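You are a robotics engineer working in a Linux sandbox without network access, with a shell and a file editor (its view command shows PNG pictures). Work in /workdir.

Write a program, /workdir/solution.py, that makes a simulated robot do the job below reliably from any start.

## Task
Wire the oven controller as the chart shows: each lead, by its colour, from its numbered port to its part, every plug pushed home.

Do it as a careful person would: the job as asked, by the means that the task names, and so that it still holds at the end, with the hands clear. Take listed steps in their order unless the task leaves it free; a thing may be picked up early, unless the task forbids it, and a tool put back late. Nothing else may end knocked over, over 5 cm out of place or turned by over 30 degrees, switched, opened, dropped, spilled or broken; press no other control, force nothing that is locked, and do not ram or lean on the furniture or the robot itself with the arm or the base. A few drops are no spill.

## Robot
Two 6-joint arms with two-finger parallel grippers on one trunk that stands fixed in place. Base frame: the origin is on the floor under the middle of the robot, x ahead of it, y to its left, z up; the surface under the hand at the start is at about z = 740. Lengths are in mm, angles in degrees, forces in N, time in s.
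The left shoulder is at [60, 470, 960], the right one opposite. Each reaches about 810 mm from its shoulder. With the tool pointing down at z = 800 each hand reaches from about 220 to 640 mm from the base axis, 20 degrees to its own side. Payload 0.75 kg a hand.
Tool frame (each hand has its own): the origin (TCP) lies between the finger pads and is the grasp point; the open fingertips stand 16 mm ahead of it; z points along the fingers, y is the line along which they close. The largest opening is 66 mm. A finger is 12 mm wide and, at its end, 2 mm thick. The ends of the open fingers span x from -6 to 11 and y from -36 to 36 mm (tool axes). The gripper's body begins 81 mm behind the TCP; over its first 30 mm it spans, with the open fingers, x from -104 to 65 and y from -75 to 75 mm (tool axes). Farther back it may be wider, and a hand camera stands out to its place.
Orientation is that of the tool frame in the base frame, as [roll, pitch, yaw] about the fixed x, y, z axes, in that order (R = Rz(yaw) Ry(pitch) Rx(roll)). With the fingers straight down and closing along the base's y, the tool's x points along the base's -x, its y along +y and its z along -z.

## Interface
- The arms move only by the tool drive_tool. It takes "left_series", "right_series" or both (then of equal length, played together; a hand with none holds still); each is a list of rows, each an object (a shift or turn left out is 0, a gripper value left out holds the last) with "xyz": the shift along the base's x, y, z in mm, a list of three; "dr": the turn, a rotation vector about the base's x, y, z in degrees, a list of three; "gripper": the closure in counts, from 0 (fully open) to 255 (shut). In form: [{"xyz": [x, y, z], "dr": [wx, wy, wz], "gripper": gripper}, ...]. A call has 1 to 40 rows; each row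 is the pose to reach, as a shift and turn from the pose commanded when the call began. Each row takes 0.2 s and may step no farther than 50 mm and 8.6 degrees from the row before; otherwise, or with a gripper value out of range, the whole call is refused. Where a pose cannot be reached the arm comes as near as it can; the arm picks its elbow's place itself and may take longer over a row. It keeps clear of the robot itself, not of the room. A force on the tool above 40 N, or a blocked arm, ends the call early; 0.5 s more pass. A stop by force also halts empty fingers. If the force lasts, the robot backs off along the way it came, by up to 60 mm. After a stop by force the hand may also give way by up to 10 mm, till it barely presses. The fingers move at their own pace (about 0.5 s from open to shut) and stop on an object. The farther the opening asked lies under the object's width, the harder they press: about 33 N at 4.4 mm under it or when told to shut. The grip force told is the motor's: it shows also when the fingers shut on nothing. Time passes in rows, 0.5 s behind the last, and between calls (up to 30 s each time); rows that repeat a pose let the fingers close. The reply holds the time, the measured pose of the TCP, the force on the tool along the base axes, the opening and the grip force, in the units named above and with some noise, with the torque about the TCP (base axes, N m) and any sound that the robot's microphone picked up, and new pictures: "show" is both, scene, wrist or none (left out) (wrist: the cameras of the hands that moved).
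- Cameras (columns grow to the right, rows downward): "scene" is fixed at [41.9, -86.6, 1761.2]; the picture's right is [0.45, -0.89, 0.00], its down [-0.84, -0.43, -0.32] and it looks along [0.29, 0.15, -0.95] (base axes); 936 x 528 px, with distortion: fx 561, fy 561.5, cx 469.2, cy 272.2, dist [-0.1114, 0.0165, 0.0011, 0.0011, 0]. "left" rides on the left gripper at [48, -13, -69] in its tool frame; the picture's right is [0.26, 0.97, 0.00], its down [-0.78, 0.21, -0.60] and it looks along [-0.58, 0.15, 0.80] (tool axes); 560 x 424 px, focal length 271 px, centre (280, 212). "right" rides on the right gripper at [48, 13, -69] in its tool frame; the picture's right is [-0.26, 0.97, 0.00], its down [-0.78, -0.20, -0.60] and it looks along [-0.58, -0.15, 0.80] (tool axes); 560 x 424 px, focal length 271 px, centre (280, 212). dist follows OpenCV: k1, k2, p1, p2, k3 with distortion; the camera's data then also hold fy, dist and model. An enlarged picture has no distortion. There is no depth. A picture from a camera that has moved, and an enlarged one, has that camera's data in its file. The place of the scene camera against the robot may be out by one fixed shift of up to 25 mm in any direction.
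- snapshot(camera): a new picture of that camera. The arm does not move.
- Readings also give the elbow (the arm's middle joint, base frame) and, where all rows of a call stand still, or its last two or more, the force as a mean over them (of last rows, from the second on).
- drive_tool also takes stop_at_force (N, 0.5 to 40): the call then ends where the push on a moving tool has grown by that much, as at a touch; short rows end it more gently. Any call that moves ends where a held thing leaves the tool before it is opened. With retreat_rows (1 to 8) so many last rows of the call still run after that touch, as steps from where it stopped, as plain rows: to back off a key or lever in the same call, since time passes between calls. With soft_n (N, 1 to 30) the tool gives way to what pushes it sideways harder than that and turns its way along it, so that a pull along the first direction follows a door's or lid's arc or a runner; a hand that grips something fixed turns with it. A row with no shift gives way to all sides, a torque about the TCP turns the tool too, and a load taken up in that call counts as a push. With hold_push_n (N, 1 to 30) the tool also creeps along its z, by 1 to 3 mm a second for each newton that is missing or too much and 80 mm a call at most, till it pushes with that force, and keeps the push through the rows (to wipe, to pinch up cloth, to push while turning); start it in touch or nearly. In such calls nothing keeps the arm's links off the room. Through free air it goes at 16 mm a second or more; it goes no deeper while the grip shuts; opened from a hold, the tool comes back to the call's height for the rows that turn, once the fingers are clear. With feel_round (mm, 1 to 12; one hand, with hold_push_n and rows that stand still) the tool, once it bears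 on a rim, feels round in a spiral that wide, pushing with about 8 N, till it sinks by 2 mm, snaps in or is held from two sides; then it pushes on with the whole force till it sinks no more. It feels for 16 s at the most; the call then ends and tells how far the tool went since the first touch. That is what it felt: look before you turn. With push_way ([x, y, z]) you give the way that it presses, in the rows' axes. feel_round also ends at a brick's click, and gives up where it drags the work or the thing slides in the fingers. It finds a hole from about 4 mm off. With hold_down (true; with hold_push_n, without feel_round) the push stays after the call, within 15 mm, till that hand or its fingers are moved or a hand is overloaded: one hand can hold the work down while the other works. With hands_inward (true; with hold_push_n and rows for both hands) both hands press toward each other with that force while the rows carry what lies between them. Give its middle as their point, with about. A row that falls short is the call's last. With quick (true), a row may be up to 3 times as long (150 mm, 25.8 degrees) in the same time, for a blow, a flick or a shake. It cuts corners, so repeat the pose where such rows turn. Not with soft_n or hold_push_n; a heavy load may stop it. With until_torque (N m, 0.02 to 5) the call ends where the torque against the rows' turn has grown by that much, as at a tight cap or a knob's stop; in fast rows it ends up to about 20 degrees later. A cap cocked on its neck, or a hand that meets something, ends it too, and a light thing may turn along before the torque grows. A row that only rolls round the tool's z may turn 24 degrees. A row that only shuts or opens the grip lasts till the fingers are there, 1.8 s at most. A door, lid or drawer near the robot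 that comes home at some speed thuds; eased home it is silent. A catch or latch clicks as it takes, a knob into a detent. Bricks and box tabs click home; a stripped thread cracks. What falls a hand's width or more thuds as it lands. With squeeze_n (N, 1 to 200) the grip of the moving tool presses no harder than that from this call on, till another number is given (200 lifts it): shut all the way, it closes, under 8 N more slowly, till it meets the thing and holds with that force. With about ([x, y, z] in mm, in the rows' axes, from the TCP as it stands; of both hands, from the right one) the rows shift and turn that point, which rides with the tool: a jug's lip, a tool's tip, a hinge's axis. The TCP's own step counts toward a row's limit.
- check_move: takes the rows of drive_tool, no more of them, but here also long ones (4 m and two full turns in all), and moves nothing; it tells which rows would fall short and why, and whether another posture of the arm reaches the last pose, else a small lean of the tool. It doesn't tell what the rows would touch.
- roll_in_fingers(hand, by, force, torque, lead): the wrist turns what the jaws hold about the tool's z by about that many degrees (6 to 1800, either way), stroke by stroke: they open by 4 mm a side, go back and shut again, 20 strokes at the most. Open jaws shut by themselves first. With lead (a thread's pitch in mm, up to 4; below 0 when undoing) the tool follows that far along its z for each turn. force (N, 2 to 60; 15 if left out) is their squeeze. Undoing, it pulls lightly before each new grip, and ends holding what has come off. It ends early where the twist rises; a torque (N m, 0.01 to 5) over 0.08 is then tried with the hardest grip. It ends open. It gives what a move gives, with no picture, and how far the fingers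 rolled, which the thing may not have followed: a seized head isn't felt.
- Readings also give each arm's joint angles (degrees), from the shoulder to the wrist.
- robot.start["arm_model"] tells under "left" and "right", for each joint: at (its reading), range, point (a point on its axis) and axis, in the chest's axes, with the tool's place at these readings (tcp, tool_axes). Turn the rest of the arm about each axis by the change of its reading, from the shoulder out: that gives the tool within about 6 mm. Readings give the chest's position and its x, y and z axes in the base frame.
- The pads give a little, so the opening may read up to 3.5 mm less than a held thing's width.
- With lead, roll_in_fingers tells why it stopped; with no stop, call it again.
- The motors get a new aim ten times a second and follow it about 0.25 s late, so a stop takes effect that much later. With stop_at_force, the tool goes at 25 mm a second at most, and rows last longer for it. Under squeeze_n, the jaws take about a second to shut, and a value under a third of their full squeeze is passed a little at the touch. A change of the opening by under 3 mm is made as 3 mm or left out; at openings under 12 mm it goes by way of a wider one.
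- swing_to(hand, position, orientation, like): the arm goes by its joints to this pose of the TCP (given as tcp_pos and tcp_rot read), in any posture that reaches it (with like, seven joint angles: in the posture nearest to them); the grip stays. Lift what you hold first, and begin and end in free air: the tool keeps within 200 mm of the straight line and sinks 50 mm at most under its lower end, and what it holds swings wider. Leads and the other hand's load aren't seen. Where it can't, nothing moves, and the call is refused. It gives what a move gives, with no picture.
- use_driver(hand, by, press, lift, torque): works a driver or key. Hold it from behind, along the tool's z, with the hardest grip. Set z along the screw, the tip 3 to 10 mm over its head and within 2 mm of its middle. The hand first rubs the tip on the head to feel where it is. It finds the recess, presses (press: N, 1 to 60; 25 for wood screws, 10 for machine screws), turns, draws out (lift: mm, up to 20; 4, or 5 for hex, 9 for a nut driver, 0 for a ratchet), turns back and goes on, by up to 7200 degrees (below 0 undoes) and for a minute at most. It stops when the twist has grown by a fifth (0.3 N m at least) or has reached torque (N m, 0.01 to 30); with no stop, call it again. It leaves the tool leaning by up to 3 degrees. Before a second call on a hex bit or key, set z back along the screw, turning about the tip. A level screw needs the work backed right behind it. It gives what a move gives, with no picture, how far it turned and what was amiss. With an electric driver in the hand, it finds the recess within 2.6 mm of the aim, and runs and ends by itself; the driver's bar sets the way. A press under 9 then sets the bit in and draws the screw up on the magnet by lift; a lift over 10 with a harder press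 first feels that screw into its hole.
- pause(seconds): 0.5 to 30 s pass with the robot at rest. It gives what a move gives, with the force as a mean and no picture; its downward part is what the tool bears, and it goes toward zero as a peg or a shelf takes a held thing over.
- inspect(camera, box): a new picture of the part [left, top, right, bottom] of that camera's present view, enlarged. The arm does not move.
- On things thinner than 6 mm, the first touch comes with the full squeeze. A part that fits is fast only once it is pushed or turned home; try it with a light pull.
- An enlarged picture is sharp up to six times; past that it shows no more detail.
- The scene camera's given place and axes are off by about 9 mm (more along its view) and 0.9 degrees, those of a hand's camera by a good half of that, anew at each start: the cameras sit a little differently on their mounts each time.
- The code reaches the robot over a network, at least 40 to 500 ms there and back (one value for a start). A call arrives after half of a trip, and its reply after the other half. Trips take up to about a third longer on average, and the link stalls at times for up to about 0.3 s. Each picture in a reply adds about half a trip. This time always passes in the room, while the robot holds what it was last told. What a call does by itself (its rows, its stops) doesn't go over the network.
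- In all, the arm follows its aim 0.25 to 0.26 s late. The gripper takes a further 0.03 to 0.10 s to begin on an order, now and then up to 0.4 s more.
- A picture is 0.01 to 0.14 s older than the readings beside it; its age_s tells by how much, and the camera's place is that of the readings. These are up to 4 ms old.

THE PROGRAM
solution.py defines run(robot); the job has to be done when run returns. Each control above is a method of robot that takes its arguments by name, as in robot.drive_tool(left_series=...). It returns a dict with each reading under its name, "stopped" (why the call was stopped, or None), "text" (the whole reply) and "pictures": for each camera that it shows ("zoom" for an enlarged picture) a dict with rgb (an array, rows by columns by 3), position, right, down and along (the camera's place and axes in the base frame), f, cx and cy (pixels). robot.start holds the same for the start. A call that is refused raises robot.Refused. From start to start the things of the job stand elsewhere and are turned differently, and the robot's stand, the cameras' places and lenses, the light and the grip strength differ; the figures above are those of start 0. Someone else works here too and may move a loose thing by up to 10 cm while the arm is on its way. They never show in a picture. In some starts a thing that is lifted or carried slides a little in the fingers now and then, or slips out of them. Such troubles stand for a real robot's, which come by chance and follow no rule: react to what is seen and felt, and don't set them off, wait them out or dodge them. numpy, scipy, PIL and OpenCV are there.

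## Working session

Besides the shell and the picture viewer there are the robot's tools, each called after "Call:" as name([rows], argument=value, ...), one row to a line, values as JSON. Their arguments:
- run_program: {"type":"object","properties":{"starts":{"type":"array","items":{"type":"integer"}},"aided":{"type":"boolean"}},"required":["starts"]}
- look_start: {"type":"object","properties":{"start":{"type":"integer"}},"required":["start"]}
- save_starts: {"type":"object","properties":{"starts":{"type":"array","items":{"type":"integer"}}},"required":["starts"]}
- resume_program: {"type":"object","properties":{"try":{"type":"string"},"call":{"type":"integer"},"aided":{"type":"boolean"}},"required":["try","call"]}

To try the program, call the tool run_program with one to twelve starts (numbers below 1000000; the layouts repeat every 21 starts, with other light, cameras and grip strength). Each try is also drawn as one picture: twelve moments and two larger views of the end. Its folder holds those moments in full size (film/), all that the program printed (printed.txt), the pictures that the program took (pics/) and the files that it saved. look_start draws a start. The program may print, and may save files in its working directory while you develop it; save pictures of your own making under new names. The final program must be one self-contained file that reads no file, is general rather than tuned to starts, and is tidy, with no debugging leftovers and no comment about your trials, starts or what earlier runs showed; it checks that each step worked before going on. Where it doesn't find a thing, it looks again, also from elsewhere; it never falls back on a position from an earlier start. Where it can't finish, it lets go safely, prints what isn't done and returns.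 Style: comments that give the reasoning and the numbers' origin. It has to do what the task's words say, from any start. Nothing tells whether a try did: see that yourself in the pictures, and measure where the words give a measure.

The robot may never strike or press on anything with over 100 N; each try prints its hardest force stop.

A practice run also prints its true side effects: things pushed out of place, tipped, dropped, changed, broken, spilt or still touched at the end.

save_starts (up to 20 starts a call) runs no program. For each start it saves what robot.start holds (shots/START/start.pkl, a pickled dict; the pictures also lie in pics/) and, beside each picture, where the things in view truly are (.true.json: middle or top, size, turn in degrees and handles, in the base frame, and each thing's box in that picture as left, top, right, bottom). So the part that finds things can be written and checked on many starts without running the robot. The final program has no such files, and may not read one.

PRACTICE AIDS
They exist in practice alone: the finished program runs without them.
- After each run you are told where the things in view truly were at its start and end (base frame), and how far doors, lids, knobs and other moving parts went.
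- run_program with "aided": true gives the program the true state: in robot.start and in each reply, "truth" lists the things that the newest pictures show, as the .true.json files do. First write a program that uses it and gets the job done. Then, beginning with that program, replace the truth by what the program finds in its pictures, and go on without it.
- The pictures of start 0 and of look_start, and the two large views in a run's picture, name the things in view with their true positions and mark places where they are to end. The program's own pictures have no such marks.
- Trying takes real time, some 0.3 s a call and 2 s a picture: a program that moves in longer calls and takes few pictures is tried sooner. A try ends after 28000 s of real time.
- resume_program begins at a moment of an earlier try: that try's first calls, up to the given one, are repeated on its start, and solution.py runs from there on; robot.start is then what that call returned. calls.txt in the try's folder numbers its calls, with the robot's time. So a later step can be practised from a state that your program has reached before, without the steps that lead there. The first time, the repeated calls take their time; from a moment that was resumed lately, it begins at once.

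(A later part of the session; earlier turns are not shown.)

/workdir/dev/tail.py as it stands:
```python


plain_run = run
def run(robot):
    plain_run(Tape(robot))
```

```bash
cd /workdir && ls && wc -l src/* && cat build.sh && cat dev/grab.py && cat dev/x_push.py
```

```text
build.sh
dev
lib0.py
mont.py
pics
runs
shots
solution.py
src
start0
tmp
    90 src/a_geometry.py
   159 src/b_fitting.py
   278 src/c_models.py
   163 src/d_arms.py
    50 src/debug.py
   260 src/e_seeing.py
   254 src/f_hand.py
   351 src/g_plan.py
   452 src/h_job.py
  2057 total
#!/bin/bash
# dev build: parts + debug + a tail (default dev/tail.py records a tape)
cd /workdir; cat src/a_*.py src/debug.py src/[b-z]_*.py ${@:-dev/tail.py} > solution.py; python3 -c "import ast;ast.parse(open('solution.py').read())"
# replays a tape offline and saves the state at the start of the pushes that begin after these calls
import sys,pickle,os
sol,run,calls=sys.argv[1],sys.argv[2],list(map(int,sys.argv[3:]))
exec(open(sol).read()); LOGFILE[0]='/dev/null'
plain=Job.push
def hook(self,arm,*args):
    if NOW['call'] in calls:
        robot,arm.robot=arm.robot,None; fv,arm.first_view=arm.first_view,None
        pickle.dump((arm,args),open(f"tmp/push_{run}_{NOW['call']}.pkl",'wb')); print('saved',run,NOW['call'])
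        arm.robot,arm.first_view=robot,fv
    if NOW['call']>=max(calls): os._exit(0)
    return plain(self,arm,*args)
Job.push=hook
plain_run(Tape(None,f'runs/{run}/tape.pkl',max(calls)+1))


def push2(self, arm, socket, mouth, hold, mode, step=3.0):
    pads = carry(hold, ((TIP_FRONT + TIP_BACK) / 2, 0, TIP_Z - 4))[0] * X
    def depth():
        return carry(inv(mouth) @ arm.tool() @ inv(hold), pads)[0] - pads[0]
    def tool_at(deep, swing, twist=0, aside=(0, 0)):
        roll, pitch = np.multiply(swing, max(0, deep - 13))
        return mouth @ pose(deep * X + pads + (0, *aside), pitch=pitch, roll=roll + twist) @ pose(-pads) @ hold
    swing = min(product((0, -0.25, 0.25, -0.5, 0.5), (0, 0.2, 0.42)), key=lambda swing: (
        arm.reading(tool_at(20, swing), tool_at(HOME, swing), 20) + 4 * abs(swing[0]) + 12 * swing[1]))
    turn_way = min((-1, 1), key=lambda s: arm.reading(tool_at(20, swing), tool_at(21, swing, 3 * s), 20))
    def go_to(deep, force=None, twist=0, aside=(0, 0), stuck=False):
        ways = arm.ways(tool_at(deep, swing, twist), tool_at(deep + 10 if deep > 13 else deep - 10, swing, twist + 10 * turn_way * stuck))
        return arm.go(tool_at(deep, swing, twist, aside), ways=ways if deep > 13 else -ways, push=force)
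    for short in (11, 6, 2):
        go_to(-short)
    force, twist, aside, stuck, k, snap, rows, ref = 0.0, 0, np.zeros(2), False, 0, False, [], None
    for _ in range(30):
        before = depth()
        reply = go_to(before + step, force, twist, aside, stuck and 'B' in mode)
        dev = (arm.tool() - tool_at(depth(), swing, twist))[1:3, 3]
        log('PUSH', force, np.r_[depth(), dev], 0, reply.get('heard'), arm.force, twist, aside)
        rows.append((force, np.linalg.norm(arm.force)))
        if "snap" in (reply.get("heard") or ""):
            snap = True
            break
        if reply["stopped"] or depth() > HOME + 4 or force > 36 or depth() < min(5, before + 1) and force > 7:
            break
        force = max(0, force + 1.2 * (before + step - depth()))
        stuck = depth() > 15 and depth() < before + 1.5
        k += stuck
        if 'B' in mode and stuck: twist += 1.5 * turn_way
        if 'C' in mode and depth() > 12: aside = np.clip(aside - 1.5 * dev, -7, 7)
        if 'D' in mode: aside = np.array([(5, 0), (0, 5), (-5, 0), (0, -5)][k % 4]) * stuck
        if 'U' in mode: aside = np.array([0, 4.0]) * (depth() > 15)
    log('RESULT', mode, socket[-1], arm.side, int(snap), int(bool(reply['stopped'])), *np.max(rows, 0), depth())
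    if not reply["stopped"]:
        arm.ease_off()
    d = depth()
    for pull in range(0, 41, 4):
        arm.go(tool_at(d - 8, (0, 0)), push=-pull)
        d = depth()
        if d < 8 or not arm.holds(): break
    if not arm.holds() or d >= 8: raise Trouble('lost it')
    arm.go(shifted(mouth, -22 * X) @ hold, push=0)

def bench(job, arm, modes):
    pl = job.planner
    for colour in ('blue', 'white', 'yellow'):
        job.seek(colour)
        options = [(c + abs(p.pose[1, 3]) / 100, i, g) for i, p in enumerate(pl.loose(colour)) for c, (a, g) in zip(pl.lifting(p), pl.ways) if a is arm and g in ((25, 0), (30, 0))]
        if min(options)[0] < 6: break
    else: return
    _, i, grip = min(options)
    top = job.look_at(arm, pl.loose(colour)[i].pose[:3, 3])
    move = Move(0, pl.loose(colour)[i], arm, grip, None, None)
    hold, _ = job.pick(move, top); held = hold
    for rep in range(2):
        for socket in ('port 3', 'port 4'):
            if not np.isfinite(pl.entry(arm, socket, hold)[0]): continue
            arm.travel(in_line(socket, -22, pl.entry(arm, socket, hold)[1]) @ hold)
            for mode in job.random.permutation(modes):
                held = inv(arm.find_held(colour, inv(held)))
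                if abs(held[0, 3]) > 12: raise Trouble('slid')
                cost, roll = pl.entry(arm, socket, held)
                if not np.isfinite(cost): raise Trouble('shifted')
                mouth = in_line(socket, 0, roll)
                arm.go(shifted(mouth, -16 * X) @ held)
                arm.locate(arm.picture(), job.wired)
                push2(job, arm, socket, mouth, held, mode)
    job.put_down(move, hold, False)

def run(robot):
    job = Job(Tape(robot)); job.find_bearings(); job.survey()
    job.chart = {"blue": ("port 1", "GAS"), "green": ("port 2", "FONTE"), "red": ("port 3", "FAISCA"), "yellow": ("port 4", "SONDA"), "white": ("port 5", "ALARME")}
    job.planner = Planner(job.arms, job.table, job.chart, job.wired)
    for arm in job.arms:
        try: bench(job, arm, ['A', 'B', 'C', 'D', 'U'])
        except Trouble as t: log('TROUBLE', t); print(t); job.let_go(arm)
```

```bash
cd /workdir && cat src/a_geometry.py src/debug.py src/b_fitting.py src/d_arms.py
```

```text
from collections import Counter, namedtuple
from contextlib import suppress
from itertools import permutations, product

import cv2
import numpy as np
from scipy.spatial.transform import Rotation

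# ---------------------------------------------------------------- poses
# A pose is a 4 x 4 matrix. A small change of pose is six numbers: a rotation
# vector in degrees and a shift in mm.


def unit(v):
    v = np.asarray(v, float)
    return v / (np.linalg.norm(v, axis=-1, keepdims=True) + 1e-12)


def turn(rotvec):
    return Rotation.from_rotvec(np.array(rotvec, float), degrees=True).as_matrix()


def pose(position=(0, 0, 0), heading=0.0, pitch=0.0, roll=0.0):
    """Pose whose x axis has this heading and points up by pitch."""
    T = np.eye(4)
    T[:3, :3] = Rotation.from_euler("xyz", [roll, -pitch, heading], degrees=True).as_matrix()
    T[:3, 3] = position
    return T


def frame(axes, position):
    """Pose from axes (columns) that may be a little out of square."""
    u, _, vt = np.linalg.svd(np.array(axes, float))
    T = pose(position)
    T[:3, :3] = u @ vt
    return T


def inv(T):
    return np.linalg.inv(T)


def carry(T, points):
    return np.asarray(points, float) @ T[:3, :3].T + T[:3, 3]


def nudge(T, change):
    """T turned about its own origin and shifted, in its parent's axes."""
    moved = T.copy()
    moved[:3, :3] = turn(change[:3]) @ T[:3, :3]
    moved[:3, 3] += change[3:]
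    return moved


def shifted(T, shift):
    return pose(shift) @ T


def gap(goal, T):
    """The change that nudges T onto goal."""
    rotvec = Rotation.from_matrix(goal[:3, :3] @ T[:3, :3].T).as_rotvec(degrees=True)
    return np.r_[rotvec, goal[:3, 3] - T[:3, 3]]


def apart(A, B):
    return np.linalg.norm(A[:3, 3] - B[:3, 3])


def heading_of(T):
    return np.degrees(np.arctan2(T[..., 1, 0], T[..., 0, 0]))


def flat(T):
    """x, y and heading, for one pose or many."""
    return np.stack([T[..., 0, 3], T[..., 1, 3], heading_of(T)], -1)


def pitch_of(T):
    return np.degrees(np.arcsin(np.clip(T[2, 0], -1, 1)))


def wrapped(angle):
    return (angle + 180) % 360 - 180


def spaced(a, b, count):
    """Points evenly spread between a and b, without the ends."""
    return np.linspace(np.array(a, float), np.array(b, float), count + 2)[1:-1]


import pickle, time, os
np.set_printoptions(suppress=True, precision=2, linewidth=250)
LOGFILE = ['log.txt']
NOW = dict(call=0, t=0.0, truth=None)
def log(*a):
    a = [round(float(x), 2) if isinstance(x, (float, np.floating)) else x for x in a]
    if LOGFILE[0]:
        with open(LOGFILE[0], 'a') as f: print(f"[{NOW['call']} {NOW['t']:.0f}s]", *a, file=f)
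    else: print(*a)
def dump(name, thing):
    if LOGFILE[0] == 'log.txt':
        with open(name, 'ab') as f: pickle.dump(thing, f)
def record(arm, view, picture):
    view.number = NOW['call']
    dump('views.pkl', dict(n=view.number, side=arm.side, mount=arm.mount, opening=arm.opening, tool=arm.tool(), board=arm.board(), joints=arm.joints))
    log('picture', arm.side, round(view.f))
def packed(reply, fn):
    out = dict(reply)
    out['pictures'] = {k: dict(p, rgb=fn(p['rgb'])) for k, p in (reply.get('pictures') or {}).items()}
    return out
def read_tape(name):
    import glob
    out = []
    for part in sorted(glob.glob(name.replace('tape.pkl', 'tape*.pkl'))):
        with open(part, 'rb') as f:
            while True:
                try: out.append(pickle.load(f))
                except EOFError: break
    return out
class TapeEnd(BaseException): pass
class Tape:
    """Records the robot's replies; with a tape, plays its first calls back before going live."""
    def __init__(self, robot, tape=None, upto=None):
        self.robot, self.played = robot, read_tape(tape)[:None if upto is None else upto + 1] if tape else []
        self.Refused = robot.Refused if robot else RuntimeError
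        NOW['call'] = -1
        self.start = self.call('start', {})
    def call(self, name, kw):
        NOW['call'] += 1
        if NOW['call'] < len(self.played):
            was, _, reply = self.played[NOW['call']]
            if was != name: raise TapeEnd(f'call {NOW["call"]}: {name} but tape has {was}')
            reply = packed(reply, lambda b: cv2.imdecode(b, 1))
        elif self.robot is None: raise TapeEnd('end')
        else: reply = self.robot.start if name == 'start' else getattr(self.robot, name)(**kw)
        dump(f"tape{NOW['call'] // 200:02d}.pkl", (name, kw, packed(reply, lambda a: cv2.imencode('.png', a)[1])))
        NOW['t'] = reply.get('time_s', NOW['t']); NOW['truth'] = reply.get('truth') or NOW['truth']
        return reply
    def __getattr__(self, name):
        return lambda **kw: self.call(name, kw)
# ---------------------------------------------------------------- pictures


def tone(rgb):
    """Brightness and two hue values as logarithms, so that exposure and colour
    cast only add a constant. The 12 keeps the grain of dark pixels down."""
    r, g, b = np.moveaxis(np.log(np.asarray(rgb, np.float32) + 12), -1, 0)
    return np.stack([(r + g + b) / 3, r - g, g - b], -1)


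def sample(image, uv):
    """Image values at sub-pixel places."""
    flat = np.float32(uv).reshape(-1, uv.shape[-2], 2)
    values = cv2.remap(image, flat[..., 0], flat[..., 1], cv2.INTER_LINEAR,
                       borderMode=cv2.BORDER_REPLICATE)
    return values.reshape(uv.shape[:-1] + image.shape[2:])


class View:
    """A picture with its lens. free marks the pixels that no finger hides."""

    def __init__(self, picture):
        self.f = float(picture["f"])
        self.centre = np.array([picture["cx"], picture["cy"]], float)
        rgb = picture["rgb"]
        if "dist" in picture:
            lens = np.array([[self.f, 0, self.centre[0]],
                             [0, picture.get("fy", self.f), self.centre[1]], [0, 0, 1]])
            square = lens.copy()
            square[1, 1] = self.f
            rgb = cv2.undistort(rgb, lens, np.array(picture["dist"], float), None, square)
        self.rgb = rgb.astype(np.float32)
        self.size = np.array(rgb.shape[1::-1])
        self.free = np.ones(rgb.shape[:2], np.float32)
        axes = np.column_stack([picture["right"], picture["down"], picture["along"]])
        self.told = frame(axes, picture["position"])

    def pixels(self, camera, points):
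        seen = (np.asarray(points, float) - camera[:3, 3]) @ camera[:3, :3]
        return self.project(seen)

    def project(self, seen):
        return self.centre + self.f * seen[..., :2] / np.maximum(seen[..., 2:], 1e-3)

    def pixels_for(self, camera, changes, points):
        """The points' pixels for each of many changes of the camera's pose."""
        eyes, axes = camera[:3, 3] + changes[:, 3:], turn(changes[:, :3]) @ camera[:3, :3]
        return np.clip(self.project((points - eyes[:, None]) @ axes), -9, 9999)

    def rays(self, camera, uv):
        flat = (np.asarray(uv, float) - self.centre) / self.f
        return np.concatenate([flat, np.ones_like(flat[..., :1])], -1) @ camera[:3, :3].T

    def shows(self, uv):
        inside = ((uv > 2) & (uv < self.size - 3)).all(-1)
        return inside & (sample(self.free, np.clip(uv, -9, 9999)) > 0.5)

    def tones(self):
        """Tone of each pixel against the grey that fills most of a picture: the table."""
        tones = tone(self.rgb)
        some = tones[::4, ::4][self.free[::4, ::4] > 0.5]
        grey = some[(np.hypot(some[:, 1], some[:, 2]) < 0.22) & (some[:, 0] > 4.2)]
        return tones - np.median(grey if len(grey) > 50 else some, axis=0)


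class Outline:
    """Points on a thing's visible edges, each with the edge's direction, the way
    out of the thing, and how the colour changes that way (zero: unknown)."""

    def __init__(self):
        self.pieces = []

    def add(self, points, along, outward, step=(0, 0, 0), keep=True):
        columns = [np.broadcast_to(np.array(c, float), points.shape)
                   for c in (points, along, outward, unit(step))]
        self.pieces.append(np.stack(columns)[:, np.broadcast_to(keep, len(points))])

    def arrays(self):
        return np.concatenate(self.pieces, axis=1)


def find_edges(view, uv, normals, steps, reach):
    """Offset along each normal to the best edge within reach pixels, and its strength."""
    t = np.arange(-reach - 1, reach + 1.01, 0.5)
    line = uv[:, None] + t[:, None] * normals[:, None]
    sideways = normals[:, None, ::-1] * [1, -1]
    profile = sum(sample(view.rgb, line + k * sideways) for k in (-1, 0, 1)) / 3
    slope = profile[:, 2:] - profile[:, :-2]
    strength = np.where(steps.any(1)[:, None], (slope * steps[:, None]).sum(2),
                        np.linalg.norm(slope, axis=2))
    before, here, after, t = strength[:, :-2], strength[:, 1:-1], strength[:, 2:], t[2:-2]
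    peaks = np.where((here >= before) & (here > after), here, 0)
    best = np.argmax(peaks * np.exp(-0.5 * (t / (0.8 * reach + 0.5)) ** 2), axis=1)
    at = np.arange(len(uv)), best
    bend = np.minimum(before[at] - 2 * here[at] + after[at], -1e-6)
    return t[best] + np.clip(0.25 * (before[at] - after[at]) / bend, -0.5, 0.5), peaks[at]


class Fit:
    """Lays a model's outline on the edges of pictures from one camera pose.

    outline(eye) gives the model's edges as seen from eye, camera(x) the camera's
    pose in the model's frame for unknowns x, which are 0 with covariance prior
    beforehand. The search narrows through reaches (pixels). Afterwards x and
    covariance hold the result, found the count of points that lie on an edge,
    and share their part of all that should show."""

    NOISE = 0.6  # pixels; edges scatter by 0.2, but neighbours err alike

    def __init__(self, views, outline, camera, prior, reaches, start=None):
        self.x = np.zeros(len(prior)) if start is None else np.array(start, float)
        self.covariance, self.found, self.share = prior, 0, 0.0
        belief = np.linalg.inv(prior)
        for reach in reaches:
            eye = camera(self.x)
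            others = [camera(self.x + 0.01 * e) for e in np.eye(len(prior))]
            model = outline(eye[:3, 3])
            measured = [self.measure(view, model, eye, others, reach) for view in views]
            slopes, offsets, trust = (np.concatenate(m) for m in zip(*measured))
            if len(offsets) < 6:
                return
            change = np.zeros(len(prior))
            for width in np.geomspace(reach, max(reach / 4, 1.0), 6):
                weight = trust / (1 + ((offsets - slopes @ change) / width) ** 2) ** 2
                weight /= max(self.NOISE, 0.15 * reach) ** 2
                information = slopes.T @ (weight[:, None] * slopes) + belief
                change = np.linalg.solve(information, slopes.T @ (weight * offsets) - belief @ self.x)
            self.x = self.x + change
        on_edge = (np.abs(offsets - slopes @ change) < 1.0) & (trust > 0.3)
        self.covariance = np.linalg.inv(information)
        self.found, self.share = int(on_edge.sum()), float(on_edge.mean())

    @staticmethod
    def measure(view, model, eye, others, reach):
        points, along, outward, steps = model[:, view.shows(view.pixels(eye, model[0]))]
        if not len(points):
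            return np.zeros((0, len(others))), np.zeros(0), np.zeros(0)
        uv = view.pixels(eye, points)
        normals = unit(view.pixels(eye, points + 0.1 * along) - uv)[:, ::-1] * [1, -1]
        normals *= np.sign(((view.pixels(eye, points + 0.1 * outward) - uv) * normals).sum(1))[:, None]
        offsets, strength = find_edges(view, uv, normals, steps, reach)
        slopes = np.stack([((view.pixels(o, points) - uv) * normals).sum(1) for o in others], 1)
        # Grain alone makes slopes of up to 4 grey levels a pixel.
        return slopes / 0.01, offsets, np.clip(strength / 4 - 1, 0, 1)


def search(score, spread, rounds, seed=0):
    """Best x of score(many x), by drawing ever closer round the best so far."""
    random = np.random.default_rng(seed)
    best = np.zeros((1, len(spread)))
    for scale, count in rounds:
        drawn = best[random.integers(len(best), size=count)]
        x = np.vstack([best, drawn + random.normal(size=drawn.shape) * spread * scale])
        scores = np.concatenate([score(part) for part in np.array_split(x, 1 + len(x) // 500)])
        order = np.argsort(-scores)
        best = x[order[:max(3, int(25 * scale))]]
    return best[0], scores[order[0]]


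# ---------------------------------------------------------------- the arms

TURNING = [0, 1, 3, 4, 5, 6]  # the third of the seven joint readings is fixed


class Kinematics:
    """The arm as robot.start describes it, in the base frame."""

    def __init__(self, model, chest):
        self.rest = np.array(model["at"])[TURNING]
        self.points = carry(chest, model["point"])[TURNING]
        self.axes = unit(np.array(model["axis"])[TURNING]) @ chest[:3, :3].T
        self.tool = chest @ frame(np.transpose(model["tool_axes"]), model["tcp"])
        self.shoulder = self.points[1]
        chain = [self.shoulder, self.points[2], self.points[4], self.tool[:3, 3]]
        self.upper, self.fore, self.hand = np.linalg.norm(np.diff(chain, axis=0), axis=1)

    def forward(self, joints):
        """The tool's pose, and its change for a degree of each joint."""
        T, axes, points = np.eye(4), [], []
        for axis, point, R in zip(self.axes, self.points, turn(self.axes * (joints - self.rest)[:, None])):
            axes.append(T[:3, :3] @ axis)
            points.append(carry(T, point))
            link = pose(point - R @ point)
            link[:3, :3] = R
            T = T @ link
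        T = T @ self.tool
        return T, np.vstack([np.transpose(axes), np.radians(np.cross(axes, T[:3, 3] - points)).T])

    def inverse(self, goal, joints):
        """The joint angles for goal, in the posture of the given ones."""
        for _ in range(40):
            T, slopes = self.forward(joints)
            step = np.linalg.solve(slopes.T @ slopes + 1e-3 * np.eye(6), slopes.T @ gap(goal, T))
            joints = joints + step / max(1, np.abs(step).max() / 15)
            if np.abs(step).max() < 1e-3:
                break
        return joints

    def strain(self, T):
        """For one pose or many: 0 where it is easy, about 1 near the limits,
        infinite past them. A stretched arm reads much friction as force, and a
        straight wrist has to spin for every small move."""
        closing, fingers = T[..., :3, 1], T[..., :3, 2]
        wrist = T[..., :3, 3] - self.hand * fingers - self.shoulder
        reach = np.linalg.norm(wrist, axis=-1)
        slack, out = self.upper + self.fore - reach, unit(wrist * [1, 1, 0])
        cosine = (reach ** 2 + self.fore ** 2 - self.upper ** 2) / (2 * reach * self.fore)
        rise = (np.arcsin(wrist[..., 2] / reach) - np.arccos(np.clip(cosine, -1, 1)))[..., None]
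        forearm, under = np.cos(rise) * out + np.sin(rise) * Z, np.sin(rise) * out - np.cos(rise) * Z
        bend = np.degrees(np.arccos(np.clip((forearm * fingers).sum(-1), -1, 1)))
        # The hand must not lean past the forearm, nor roll by over 162 of its 175 degrees.
        roll = (unit(np.cross(forearm, fingers)) * closing).sum(-1)
        wound = ((under * fingers).sum(-1) < -0.03) | (roll < np.cos(np.radians(162)))
        # Low down, the robot keeps the hand's body off its own stand (limits from check_move).
        stand = np.where(T[..., 2, 3] < 850, T[..., 0, 3] - 245 - 85 * fingers[..., 0] - 90 * fingers[..., 1] ** 2, np.inf)
        strain = sum((np.maximum(0, easy - margin) / scale) ** 2
                     for margin, easy, scale in ((slack, 110, 75), (bend, 24, 12), (stand, 18, 14)))
        return np.where((slack < 22) | (reach < 170) | (bend < 14) | (stand < 3) | wound, np.inf, strain)


class Calibration:
    """A Kalman filter for where the board stands and what the readings are off by.
    For each arm it holds six steady offsets of the joints, six small ones that hold only
    near the posture of the last picture (sag and play), and a small error of the arm's seat."""

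    STEADY = np.array([1.5, 1.5, 1.5, 3.0, 3.0, 3.0])  # degrees; the hand is off by 2 to 6
    LOCAL = np.array([0.05, 0.07, 0.1, 0.1, 0.1, 0.1])  # this and the next are fitted to some 400 pictures
    SEAT = np.array([0.25, 0.25, 0.25, 3.0, 3.0, 3.0])

    def __init__(self, place, heading):
        self.state = np.r_[heading, place, np.zeros(36)]
        # The scene camera places the board to about 25 mm; the table's height is given.
        spread = np.r_[2.0, 25, 25, 3, np.tile(np.r_[self.STEADY, self.LOCAL, self.SEAT], 2)]
        self.covariance = np.diag(spread ** 2)
        self.posture = {}

    @staticmethod
    def slots(side):
        first = 4 if side == "left" else 22
        return [slice(start, start + 6) for start in range(first, first + 18, 6)]

    def board(self, side):
        """The board's pose in the base frame, as this arm has it."""
        return nudge(pose(self.state[1:4], self.state[0]), self.state[self.slots(side)[2]])

    def memory(self, side, joints):
        return np.exp(-np.linalg.norm(joints - self.posture.get(side, joints)) / 50)

    def offsets(self, side, joints):
        steady, local, _ = self.slots(side)
        return self.state[steady] + self.memory(side, joints) * self.state[local]

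    def predict(self, arm):
        """The camera's pose on the board, its slopes to the state, and its covariance."""
        steady, local, seat = self.slots(arm.side)
        kept = max(self.memory(arm.side, arm.joints) - 0.01, 0)
        self.posture[arm.side] = arm.joints
        self.state[local] *= kept
        self.covariance[local] *= kept
        self.covariance[:, local] *= kept
        self.covariance[local, local] += np.diag((1 - kept ** 2) * self.LOCAL ** 2)
        camera = arm.camera()
        slopes = np.zeros((6, len(self.state)))
        for k in np.r_[:4, steady, seat]:
            self.state[k] += 0.01
            slopes[:, k] = gap(arm.camera(), camera) / 0.01
            self.state[k] -= 0.01
        slopes[:, local] = slopes[:, steady]
        return camera, slopes, slopes @ self.covariance @ slopes.T + np.diag(np.repeat([0.03, 0.2], 3) ** 2)

    def update(self, slopes, prior, fit):
        gain = self.covariance @ slopes.T @ np.linalg.inv(prior)
        self.state += gain @ fit.x
        self.covariance -= gain @ (prior - fit.covariance) @ gain.T


class Play:
    """How far each joint trails its command. Friction holds a joint until the command
    is half a band ahead of the band's middle, which gravity shifts. And rows count from a command
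    that the robot does not tell, at the start or after a stop. A Kalman filter learns the six
    middles, the six half bands and the error of that command from every free move."""

    HALF = np.array([0.17, 1.2, 0.45, 0.17, 0.19, 0.2])  # degrees, from moves to and fro
    SAG = np.array([0, 0.31, 0, 0, 0, 0])  # the shoulder's, in degrees for each mm that a degree lifts the elbow
    SCATTER = np.array([0.10, 0.13, 0.15, 0.3, 0.2, 0.35])  # what this model leaves unexplained
    MIDDLE, MEMORY = 0.3, 80.0  # degrees: how far a middle wanders, and over how long a move

    def __init__(self):
        self.state = np.r_[np.zeros(6), self.HALF, np.zeros(6)]
        self.covariance = np.diag(np.r_[np.full(6, self.MIDDLE), 0.2 * self.HALF, np.zeros(6)] ** 2)
        self.doubt()

    @staticmethod
    def ways(step):
        """Each joint's direction; one that is as good as there rests inside its band."""
        return np.clip(step / 0.06, -1, 1)

    @staticmethod
    def shares(ways, slopes):
        """What each part of the state adds to each joint's lag."""
        return np.hstack([np.eye(6), np.eye(6) * ways, np.linalg.inv(slopes)])

    def lead(self, ways, slopes):
        return self.SAG * (slopes[5, 1] - slopes[5, 2]) + self.shares(ways, slopes) @ self.state

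    def doubt(self):
        """The command may be off by about a degree and 8 mm."""
        self.covariance[12:, 12:] += np.diag(np.repeat([1.0, 8.0], 3) ** 2)

    def learn(self, ways, slopes, lags, travel):
        kept = np.r_[np.full(6, np.exp(-(travel + 1) / self.MEMORY)), np.ones(12)]
        self.state *= kept
        self.covariance = self.covariance * np.outer(kept, kept) + np.diag((1 - kept ** 2) * self.MIDDLE ** 2)
        for j in np.flatnonzero(np.abs(ways) > 0.5):
            shares = self.shares(ways, slopes)[j]
            spread = self.covariance @ shares
            variance = shares @ spread + self.SCATTER[j] ** 2
            bound = 3 * np.sqrt(variance)  # more is a tug, not friction
            self.state += spread / variance * np.clip((lags - self.lead(ways, slopes))[j], -bound, bound)
            self.covariance -= np.outer(spread, spread) / variance
```

```bash
cd /workdir && cat src/h_job.py
```

```text
# ---------------------------------------------------------------- the job


class Job:
    MOST_MOVES, MOST_TROUBLES = 90, 20  # making way, walking and plugging in take about 25 moves

    def __init__(self, robot):
        self.robot = robot
        self.arms = [Arm(robot, side) for side in ("left", "right")]
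        self.busy = set(self.arms)  # the arms that are not parked
        self.table = Table()
        self.chart = {}  # colour: its port and its part
        self.wired = {}  # socket: the colour of the plug in it
        self.snapped = set()  # the sockets whose plug was heard going home
        self.snags = Counter()  # how often each lead has held a hand back
        self.planner = None
        self.random = np.random.default_rng(0)

    # ------------------------------------------------------------ looking

    def find_bearings(self):
        """Finds the board in the scene picture and then in each hand's, which also
        shows how the arm's readings are off."""
        scene = self.robot.start["pictures"]["scene"]
        for attempt in range(6):
            calibration = Calibration(*find_board(View(scene), attempt))
            for arm in self.arms:
                arm.calibration = calibration
            if all(arm.wake(attempt) for arm in self.arms):
                return
            for arm, side in zip(self.arms, (1, -1)):
                arm.go(inv(arm.board()) @ hand_pose((280 + 40 * (attempt % 2), side * (300 - 30 * attempt), 1000)))
            scene = self.robot.snapshot(camera="scene")["pictures"]["scene"]
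        raise Trouble("the hand cameras do not find their fingers and the board")

    def use(self, arm):
        """Parks the other arm high over its own end of the table."""
        for other in self.busy - {arm}:
            place = np.array([-215, 450 if other.side == "left" else -590, 220])
            other.travel(hand_pose(place, other.facing(place)[1]))
        self.busy = {arm} - {None}

    def look(self, arm):
        view = arm.picture()
        located = arm.locate(view, self.wired)
        top = TopView(view, arm.camera(), located)
        self.table.note(top)
        log('plugs', *[f'{p.colour[0]}{flat(p.pose).round()}' for p in self.table.plugs])
        return top

    def look_at(self, arm, place, height=Arm.TRAVEL_Z):
        self.use(arm)
        arm.travel(arm.outlook(place * [1, 1, 0], height), WIDEST)
        return self.look(arm)

    def nearest_arm(self, y):
        left, right = self.arms
        return left if carry(left.board(), y * Y)[1] > 0 else right

    def seek(self, colour):
        """Looks over the table, outward from where the lead was last, until its loose plugs are found."""
        near = self.table.last_y.get(colour, 0)
        for height in (200, 130):
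            unseen = np.array([*product(range(TABLE_FRONT + 10, -20, 40), range(*TABLE_ENDS, 40), [0])])
            while len(unseen) and not self.planner.all_found(colour):
                place = unseen[np.argmin(np.linalg.norm(unseen - (-200, near, 0), axis=1))]
                top = self.look_at(self.nearest_arm(place[1]), place + self.random.uniform(-20, 20, 3), height)
                away = np.linalg.norm(unseen - place, axis=1)
                unseen = unseen[(away > 0) & ~(top.covers(unseen, 45) & (away < height))]
        if not self.planner.all_found(colour):
            if self.planner.loose(colour):  # the missing plug may hang over the table's edge, or lie under cords
                move = self.planner.next_move(colour)
                self.carry_out(move, self.look_at(move.arm, move.plug.pose[:3, 3]))
            raise Trouble(f"a {colour} plug is nowhere to be seen")

    def survey(self):
        for arm, side in zip(self.arms, (1, -1)):
            for y in (150, 340):
                arm.travel(hand_pose((-215, carry(inv(arm.board()), side * y * Y)[1], 230)))
                self.look(arm)
        self.busy = set()  # each now stands well on its own side

    def review(self):
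        """Looks at the waiting leads again: the one just hoisted or wired may have dragged them along."""
        for plug in sorted(self.table.plugs, key=lambda plug: plug.pose[1, 3]):
            if self.planner.free_sockets(plug.colour) and not self.table.known(plug.colour, plug.pose):
                self.look_at(self.nearest_arm(plug.pose[1, 3]), plug.pose[:3, 3], 200)

    def look_up_chart(self):
        """Reads the chart over the top of the board, with the fingers raised out of the way."""
        middle = np.array([250, 20, 150])
        for (x, y), (arm, side) in product(((310, 200), (380, 120), (400, 270)), zip(self.arms, (1, -1))):
            self.use(arm)
            place = carry(inv(arm.board()), (x, side * y, 1160))
            arm.travel(hand_pose(place, np.degrees(np.arctan2(*(middle - place)[1::-1])), 52))
            arm.locate(arm.picture(), self.wired)
            view = arm.enlarged(arm.camera(), middle, (150, 110))  # the card, with 100 mm to spare on each side
            mask_fingers(view, arm.mount, arm.opening)
            chart = read_chart(view, arm.camera())
            if chart:
                return chart
        raise Trouble("the chart could not be read")

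    # ------------------------------------------------------------ handling

    def pick(self, move, top):
        """Lifts the plug. Gives the tool's pose in its frame, and whether other cords were near."""
        arm, colour = move.arm, move.plug.colour
        rolled = pose(roll=self.planner.lift(arm, move.plug.pose, Planner.hold(move.grip))[1])
        arm.go(shifted(move.plug.pose, 47 * Z) @ rolled @ Planner.hold(move.grip), opening=OPEN_TO_PICK)
        view = arm.picture()
        arm.locate(view, self.wired)
        place = find_lying(view, arm.camera(), move.plug)
        if place is None:
            raise Trouble(f"the {colour} plug is not under the hand")
        cords = Cords(Plug(colour, place), [top, TopView(view, arm.camera())])
        along, aside = cords.way_in(self.random)
        log('cords', cords.near(), along, aside, cords.any_height.sum(), cords.low.sum())
        dump('cords.pkl', (NOW['call'], cords.any_height, cords.low, along, aside))
        hold = Planner.hold(move.grip, along)

        def over(height, aside=0):
            return place @ pose((0, aside, height)) @ rolled @ hold

        # The fingers come down shut and open just over the barrel. So they comb any
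        # cord that hangs there aside, instead of closing round it together with the plug.
        arm.open_to(0)
        arm.go(over(40, aside), over(15, aside), pace=15)
        # Beside a close neighbour they open less, so that a tip goes down between the two.
        opening = np.clip(self.table.beside(move.plug, place @ pose(along * X)), 16, OPEN_TO_PICK)
        arm.open_to(opening)
        if apart(over(14), arm.tool()) > (opening - 2 * BARREL_RADIUS) / 5:
            arm.go(over(13))
        arm.go(over(0.5))
        self.table.forget(move.plug)
        self.table.stir(colour)
        arm.open_to(0)
        log('at grasp', gap(arm.tool() @ inv(hold), place @ rolled), opening, arm.opening)
        if not arm.holds():
            raise Trouble(f"the fingers closed to {arm.opening} mm, not on the {colour} barrel")
        if cords.near():
            self.draw_out(arm, colour, place @ rolled, hold)
        return hold, cords.near()

    def draw_out(self, arm, colour, plug, hold):
        """Slides the held plug out from under other cords, as far as there is room. Backward frees
        its pin; forward leaves a cord behind the fingers. After a snag the other way is tried first."""
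        def fits(place):
            tool = place @ hold
            return arm.strain(tool) + self.planner.room(tool, OPEN_TO_PICK) < 3 and carry(place, PIN_TIP * X)[0] < -10

        for way in np.roll((-1, 1), self.snags[colour]):
            places = [shifted(plug @ pose(way * far * X), 14 * Z) for far in (55, 40, 25, 0)]
            log('draw', way, [fits(p) for p in places])
            with suppress(HeldBack):
                return arm.creep(shifted(plug, 8 * Z) @ hold, next(filter(fits, places), places[-1]) @ hold)

    def lay(self, arm, colour, hold, spot, wary=False):
        roll = Planner.LAY_ROLLS[self.planner.lay_costs(arm, spot, hold).argmin()]
        # A rolled hand has to stay so high that its lower finger can open over the table.
        down = shifted(spot, (1 + 13 * np.sin(np.radians(abs(roll)))) * Z) @ pose(roll=roll) @ hold
        arm.travel(shifted(down, 22 * Z), wary=wary)
        arm.go(down, pace=12)
        self.let_go(arm)
        self.table.last_y[colour] = spot[1, 3]
        self.planner.used.append((colour, spot))
        self.look_at(arm, spot[:3, 3])

    def hoist(self, move, hold):
        """Lifts the plug until the whole lead hangs free, which draws it out of the others and takes
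        any twist out of it. The other plug is then set down, and the cord is paid out in a loop."""
        arm, colour, y = move.arm, move.plug.colour, move.plug.pose[1, 3]
        self.planner.hoists[colour] += 1
        for plug in self.planner.loose(colour):
            self.table.forget(plug)
        arm.creep(shifted(arm.tool(), 80 * Z), *(arm.aloft(y, *stage) for stage in RISING), within=20)
        arm.go(arm.aloft(move.landing, *CROSSING), pace=15)
        self.robot.pause(seconds=3)  # for the swing to die down
        for part, stage in zip((0, 0, 0.3, 1), PAYING_OUT):
            arm.go(arm.aloft(move.landing + part * (move.spot[1, 3] - move.landing), *stage), pace=15)
        self.lay(arm, colour, hold, move.spot)
        self.table.last_y[colour] = move.landing

    def plug_in(self, arm, colour, hold, socket, wary):
        """Lines the plug up by the hand's camera, which sees both it and the board, and pushes it in."""
        arm.travel(in_line(socket, -22, self.planner.entry(arm, socket, hold)[1]) @ hold, wary=wary)
        # The socket's mouth takes a pin that is 2 mm off; should it miss twice, the aim is varied.
        for aside in ((0, 0), (0, 0), (0, 1.5), (0, -1.5), (1.5, 0), (-1.5, 0)):
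            held = inv(arm.find_held(colour, inv(hold)))
            cost, roll = self.planner.entry(arm, socket, held)
            log('entry', socket, cost, roll)
            if not np.isfinite(cost):
                raise Trouble(f"the {colour} plug has shifted too far in the fingers")
            mouth = shifted(in_line(socket, 0, roll), (0, *aside))
            arm.go(shifted(mouth, -16 * X) @ held)
            arm.locate(arm.picture(), self.wired)
            if self.push(arm, socket, mouth, held, 0) > 6:
                self.wired[socket] = colour
                return self.let_go(arm)
            arm.go(shifted(mouth, -22 * X) @ held, push=0)
        raise Trouble(f"the {colour} plug does not enter {socket}")

    def push(self, arm, socket, mouth, hold, touch, step=3.0, opening=None):
        """Pushes a plug on in short steps until it snaps home, and gives the depth reached. mouth is its
        pose at depth 0, touch the depth at which the push begins; there the fingers close to opening."""
        pads = carry(hold, ((TIP_FRONT + TIP_BACK) / 2, 0, TIP_Z - 4))[0] * X

        def depth():
            return carry(inv(mouth) @ arm.tool() @ inv(hold), pads)[0] - pads[0]

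        def tool_at(deep, swing):
            roll, pitch = np.multiply(swing, max(0, deep - 13))
            return mouth @ pose(deep * X + pads, pitch=pitch, roll=roll) @ pose(-pads) @ hold

        # An elbow that stretches adds 20 N or more of friction to the force reading, which
        # would trip the 40 N stop. So once the pin is 13 mm in, the hand swings a little about
        # the plug (degrees of roll and pitch a mm), just so that the elbow bends instead.
        swing = min(product((0, -0.25, 0.25, -0.5, 0.5), (0, 0.2, 0.42)), key=lambda swing: (
            arm.reading(tool_at(20, swing), tool_at(HOME, swing), 20) + 4 * abs(swing[0]) + 12 * swing[1]))
        log('swing', swing, arm.reading(tool_at(20, swing), tool_at(HOME, swing), 20))

        def go_to(deep, force=None):
            ways = arm.ways(tool_at(deep, swing), tool_at(deep + 10 if deep > 13 else deep - 10, swing))
            return arm.go(tool_at(deep, swing), ways=ways if deep > 13 else -ways, push=force)

        for short in (11, 6, 2):  # a run-up takes up the joints' play
            go_to(touch - short)
        if opening:
            arm.open_to(opening)
        force = 0.0
        for _ in range(30):
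            before = depth()
            reply = go_to(before + step, force)
            log('PUSH', force, np.r_[depth(), (arm.tool() - tool_at(depth(), swing))[1:3, 3]], 0, reply.get('heard'), arm.force)
            if "snap" in (reply.get("heard") or ""):
                self.snapped.add(socket)
                if not reply["stopped"]:  # it snaps up to 2 mm before the barrel meets the face
                    reply = go_to(depth() + 3, np.clip(force + 3, 22, 28))
                break
            on_the_face = depth() < min(5, before + 1) and force > 7
            if reply["stopped"] or depth() > HOME + 4 or force > 36 or on_the_face:
                break
            force = max(0, force + 1.2 * (before + step - depth()))  # the arm gives by a mm for 1.2 N
        if not reply["stopped"]:
            arm.ease_off()
        return depth()

    def reach_for(self, socket, hold, depth):
        """Brings the open fingers of the better placed arm to this hold on a plug
        that is so deep in the socket. Gives the arm, and the plug's pose at depth 0."""
        _, roll, k = min((*self.planner.entry(arm, socket, hold), k) for k, arm in enumerate(self.arms))
        arm, tool = self.arms[k], in_line(socket, depth, roll) @ hold
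        self.use(arm)
        arm.travel(shifted(tool, 25 * Z), OPEN_TO_LET_GO)
        arm.locate(arm.picture(), self.wired)
        arm.go(tool)
        return arm, in_line(socket, 0, roll)

    def press_home(self, socket, standing, step):
        """Pushes a plug that stands out by its shoulder, with the fingers round the
        sleeve: there it cannot slide through them. Near 20 degrees' lean their front edges are upright."""
        hold = grip_on_plug(18, -BARREL_HALF - 5)
        arm, mouth = self.reach_for(socket, hold, HOME - standing - 14)
        self.push(arm, socket, mouth, hold, HOME - standing, step, 2 * SLEEVE_RADII[1])
        self.let_go(arm)
        return arm

    def unplug(self, socket, standing):
        """Draws out a plug that will not go home, as when a cord is caught under
        its shoulder. It goes far enough back for that cord to slip off the pin, and is laid down."""
        grip, depth = (25, 0), HOME - standing
        hold = Planner.hold(grip)
        arm, mouth = self.reach_for(socket, hold, depth)
        arm.open_to(2 * BARREL_RADIUS - 4.5)  # the full squeeze; yet fingers that slip off cannot tear at the cord
        for pull in range(0, 33, 4):
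            arm.go(shifted(mouth, (depth - 8) * X) @ hold, push=-pull)
            depth = (inv(mouth) @ arm.tool() @ inv(hold))[0, 3]
            log('PULL', pull, depth, arm.opening, arm.force)
            if depth < 10 or not arm.holds():  # the socket grips only the last 20 mm of the pin's way
                break
        if depth >= 10 or not arm.holds():
            return self.let_go(arm)
        plug = Plug(self.strike_off(socket), lying(in_line(socket, -60)))
        with suppress(HeldBack):
            arm.go(shifted(mouth, -10 * X) @ hold, push=0)
            arm.creep(shifted(mouth, -60 * X) @ hold)
        self.put_down(Move(0, plug, arm, grip, None, None), hold, False)

    def let_go(self, arm):
        """Opens and rises clear, first back along the fingers."""
        arm.open_to(max(OPEN_TO_LET_GO, arm.opening))
        clear = shifted(arm.tool(), -20 * arm.tool()[:3, 2])
        arm.go(clear, shifted(clear, 25 * Z), push=0)

    def carry_out(self, move, top):
        arm, colour = move.arm, move.plug.colour
        hold = Planner.hold(move.grip)
        try:
            hold, wary = self.pick(move, top)
            if move.landing is not None:
                self.hoist(move, hold)
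            elif move.socket is None:
                self.lay(arm, colour, hold, move.spot, wary)
            else:
                self.plug_in(arm, colour, hold, move.socket, wary)
        except Trouble as trouble:
            caught = isinstance(trouble, HeldBack)
            self.snags[colour] += caught
            self.planner.failures[colour, arm.side, move.grip] += 0.7
            self.put_down(move, hold, caught)
            raise

    def put_down(self, move, hold, caught):
        """Gets rid of the plug after a failure. If its cord is caught, only the way back is safe."""
        arm = move.arm
        for spot in [self.planner.refuge(move), move.plug.pose @ pose((-15, 0, 4))][caught:]:
            if arm.holds() and (arm.tool() @ inv(hold))[2, 3] > 4 * BARREL_RADIUS:
                with suppress(HeldBack):
                    return self.lay(arm, move.plug.colour, hold, spot, wary=caught)
        self.let_go(arm)

    # ------------------------------------------------------------ checking

    def standing_out(self, top, socket):
        """How far the plug in this socket is from home, or None if the picture does not show it there."""
        def shows(points):
            return top.view.shows(top.view.pixels(top.camera, points)) & (points[:, 0] < 0.5)

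        if top is None or not top.located:
            return None
        plug = find_barrel(top.view, top.camera, self.wired[socket], in_line(socket, HOME - 4), (9, 0.8, 1.5), shows, 0.6)
        log('seat', socket, None if plug is None else -BARREL_HALF - plug[0, 3])
        return None if plug is None else -BARREL_HALF - plug[0, 3]

    def strike_off(self, socket):
        """Notes that the socket is empty again. Gives the colour of the plug that was in it."""
        colour = self.wired.pop(socket)
        self.snapped.discard(socket)
        self.table.last_y[colour] = SOCKETS[socket]
        return colour

    def secure(self, socket, arm, top=None):
        """Sees to it that this plug is home, or else left to be plugged in anew.
        Gives the last view, which may serve for the next socket."""
        standing, heard = self.standing_out(top, socket), False
        for presses in range(4):
            for aside, height in ((0, 105), (45, 105), (-45, 105), (0, 150)):
                if standing is None:
                    top = self.look_at(arm, np.array([-55, SOCKETS[socket] + aside, 0]), height)
                    standing = self.standing_out(top, socket)
            if standing is None:
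                self.strike_off(socket)
                return top
            # The pictures tell the gap to about 1 mm, and a cord in it keeps it at 3. A plug is
            # pressed if in doubt. One that was never heard going home is judged more strictly.
            heard = heard or socket in self.snapped
            if presses:
                allowed = 1.8 if heard else 1.0
            else:
                allowed = 0.9 if heard else -np.inf
            if standing < allowed:
                self.snapped.add(socket)
                return top
            self.snapped.discard(socket)
            if presses < 3:
                arm, standing = self.press_home(socket, standing, 4 + 3 * presses), None
        self.unplug(socket, standing)
        raise Trouble(f"the plug in {socket} does not go home")

    def check_all(self):
        """Later leads may have tugged at earlier ones, so every plug is looked at again."""
        top = None
        for socket in sorted(self.wired, key=SOCKETS.get):
            near = top is not None and abs(top.camera[1, 3] - SOCKETS[socket]) < 140
            top = self.secure(socket, self.nearest_arm(SOCKETS[socket]), top if near else None)

    # ------------------------------------------------------------ the whole

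    def advance(self, colour, bay):
        """One move of this lead, planned again after fresh looks at where it ends and begins."""
        looked = top = None
        for looks in range(9):
            self.seek(colour)
            move = self.planner.next_move(colour, bay, looked)
            log('MOVE', move.plug.colour, flat(move.plug.pose), move.arm.side, move.grip, move.socket or flat(move.spot), move.cost, bay and tuple(map(round, bay)), '' if move.landing is None else f'HOIST {move.landing}')
            if move.spot is not None and looks < 3 and not self.table.known(colour, move.spot):
                looked = None
                self.look_at(move.arm, move.spot[:3, 3], 200)
            elif looked and self.busy == {looked.arm} == {move.arm} and apart(looked.plug.pose, move.plug.pose) < 25:
                self.carry_out(move, top)
                if move.socket:
                    self.secure(move.socket, move.arm)
                if move.landing is not None or not self.planner.free_sockets(colour):
                    self.review()
                return
            else:
                looked, top = move, self.look_at(move.arm, move.plug.pose[:3, 3])
        raise Trouble(f"the {colour} plugs do not lie still")

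    def wire(self):
        self.find_bearings()
        self.survey()
        self.chart = self.look_up_chart()
        self.planner = Planner(self.arms, self.table, self.chart, self.wired)
        self.work()

    def work(self):
        troubles, colour = Counter(), None
        for _ in range(self.MOST_MOVES):
            try:
                open_leads = [lead for lead in self.chart if self.planner.free_sockets(lead)]
                if not open_leads:
                    self.check_all()
                    if len(self.snapped) == len(SOCKETS):
                        return
                    continue
                # A lead that keeps giving trouble waits until the others are done.
                least = min(troubles[lead] // 4 for lead in open_leads)
                hopeful = [lead for lead in open_leads if troubles[lead] // 4 == least]
                for colour in hopeful:
                    self.seek(colour)
                if all(map(self.planner.all_found, hopeful)):
                    colour, bay = self.planner.next_lead(hopeful)
                    self.advance(colour, bay)
            except Trouble as trouble:
                print("Trying again:", trouble)
                log('TROUBLE', trouble)
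                troubles[colour] += 1
                if sum(troubles.values()) > self.MOST_TROUBLES:
                    break

    def finish(self):
        """Takes the hands away and tells what is left undone."""
        for arm in self.busy:
            with suppress(Trouble):
                if arm.holds():
                    self.let_go(arm)
        with suppress(Trouble):
            self.use(None)
        undone = [socket for socket in SOCKETS if socket not in self.snapped]
        print(f"Not done: no plug is known to be home in {', '.join(undone)}." if undone else "All ten plugs are home.")


def run(robot):
    job = Job(robot)
    try:
        job.wire()
    except Trouble as trouble:
        print("Giving up:", trouble)
    job.finish()
```

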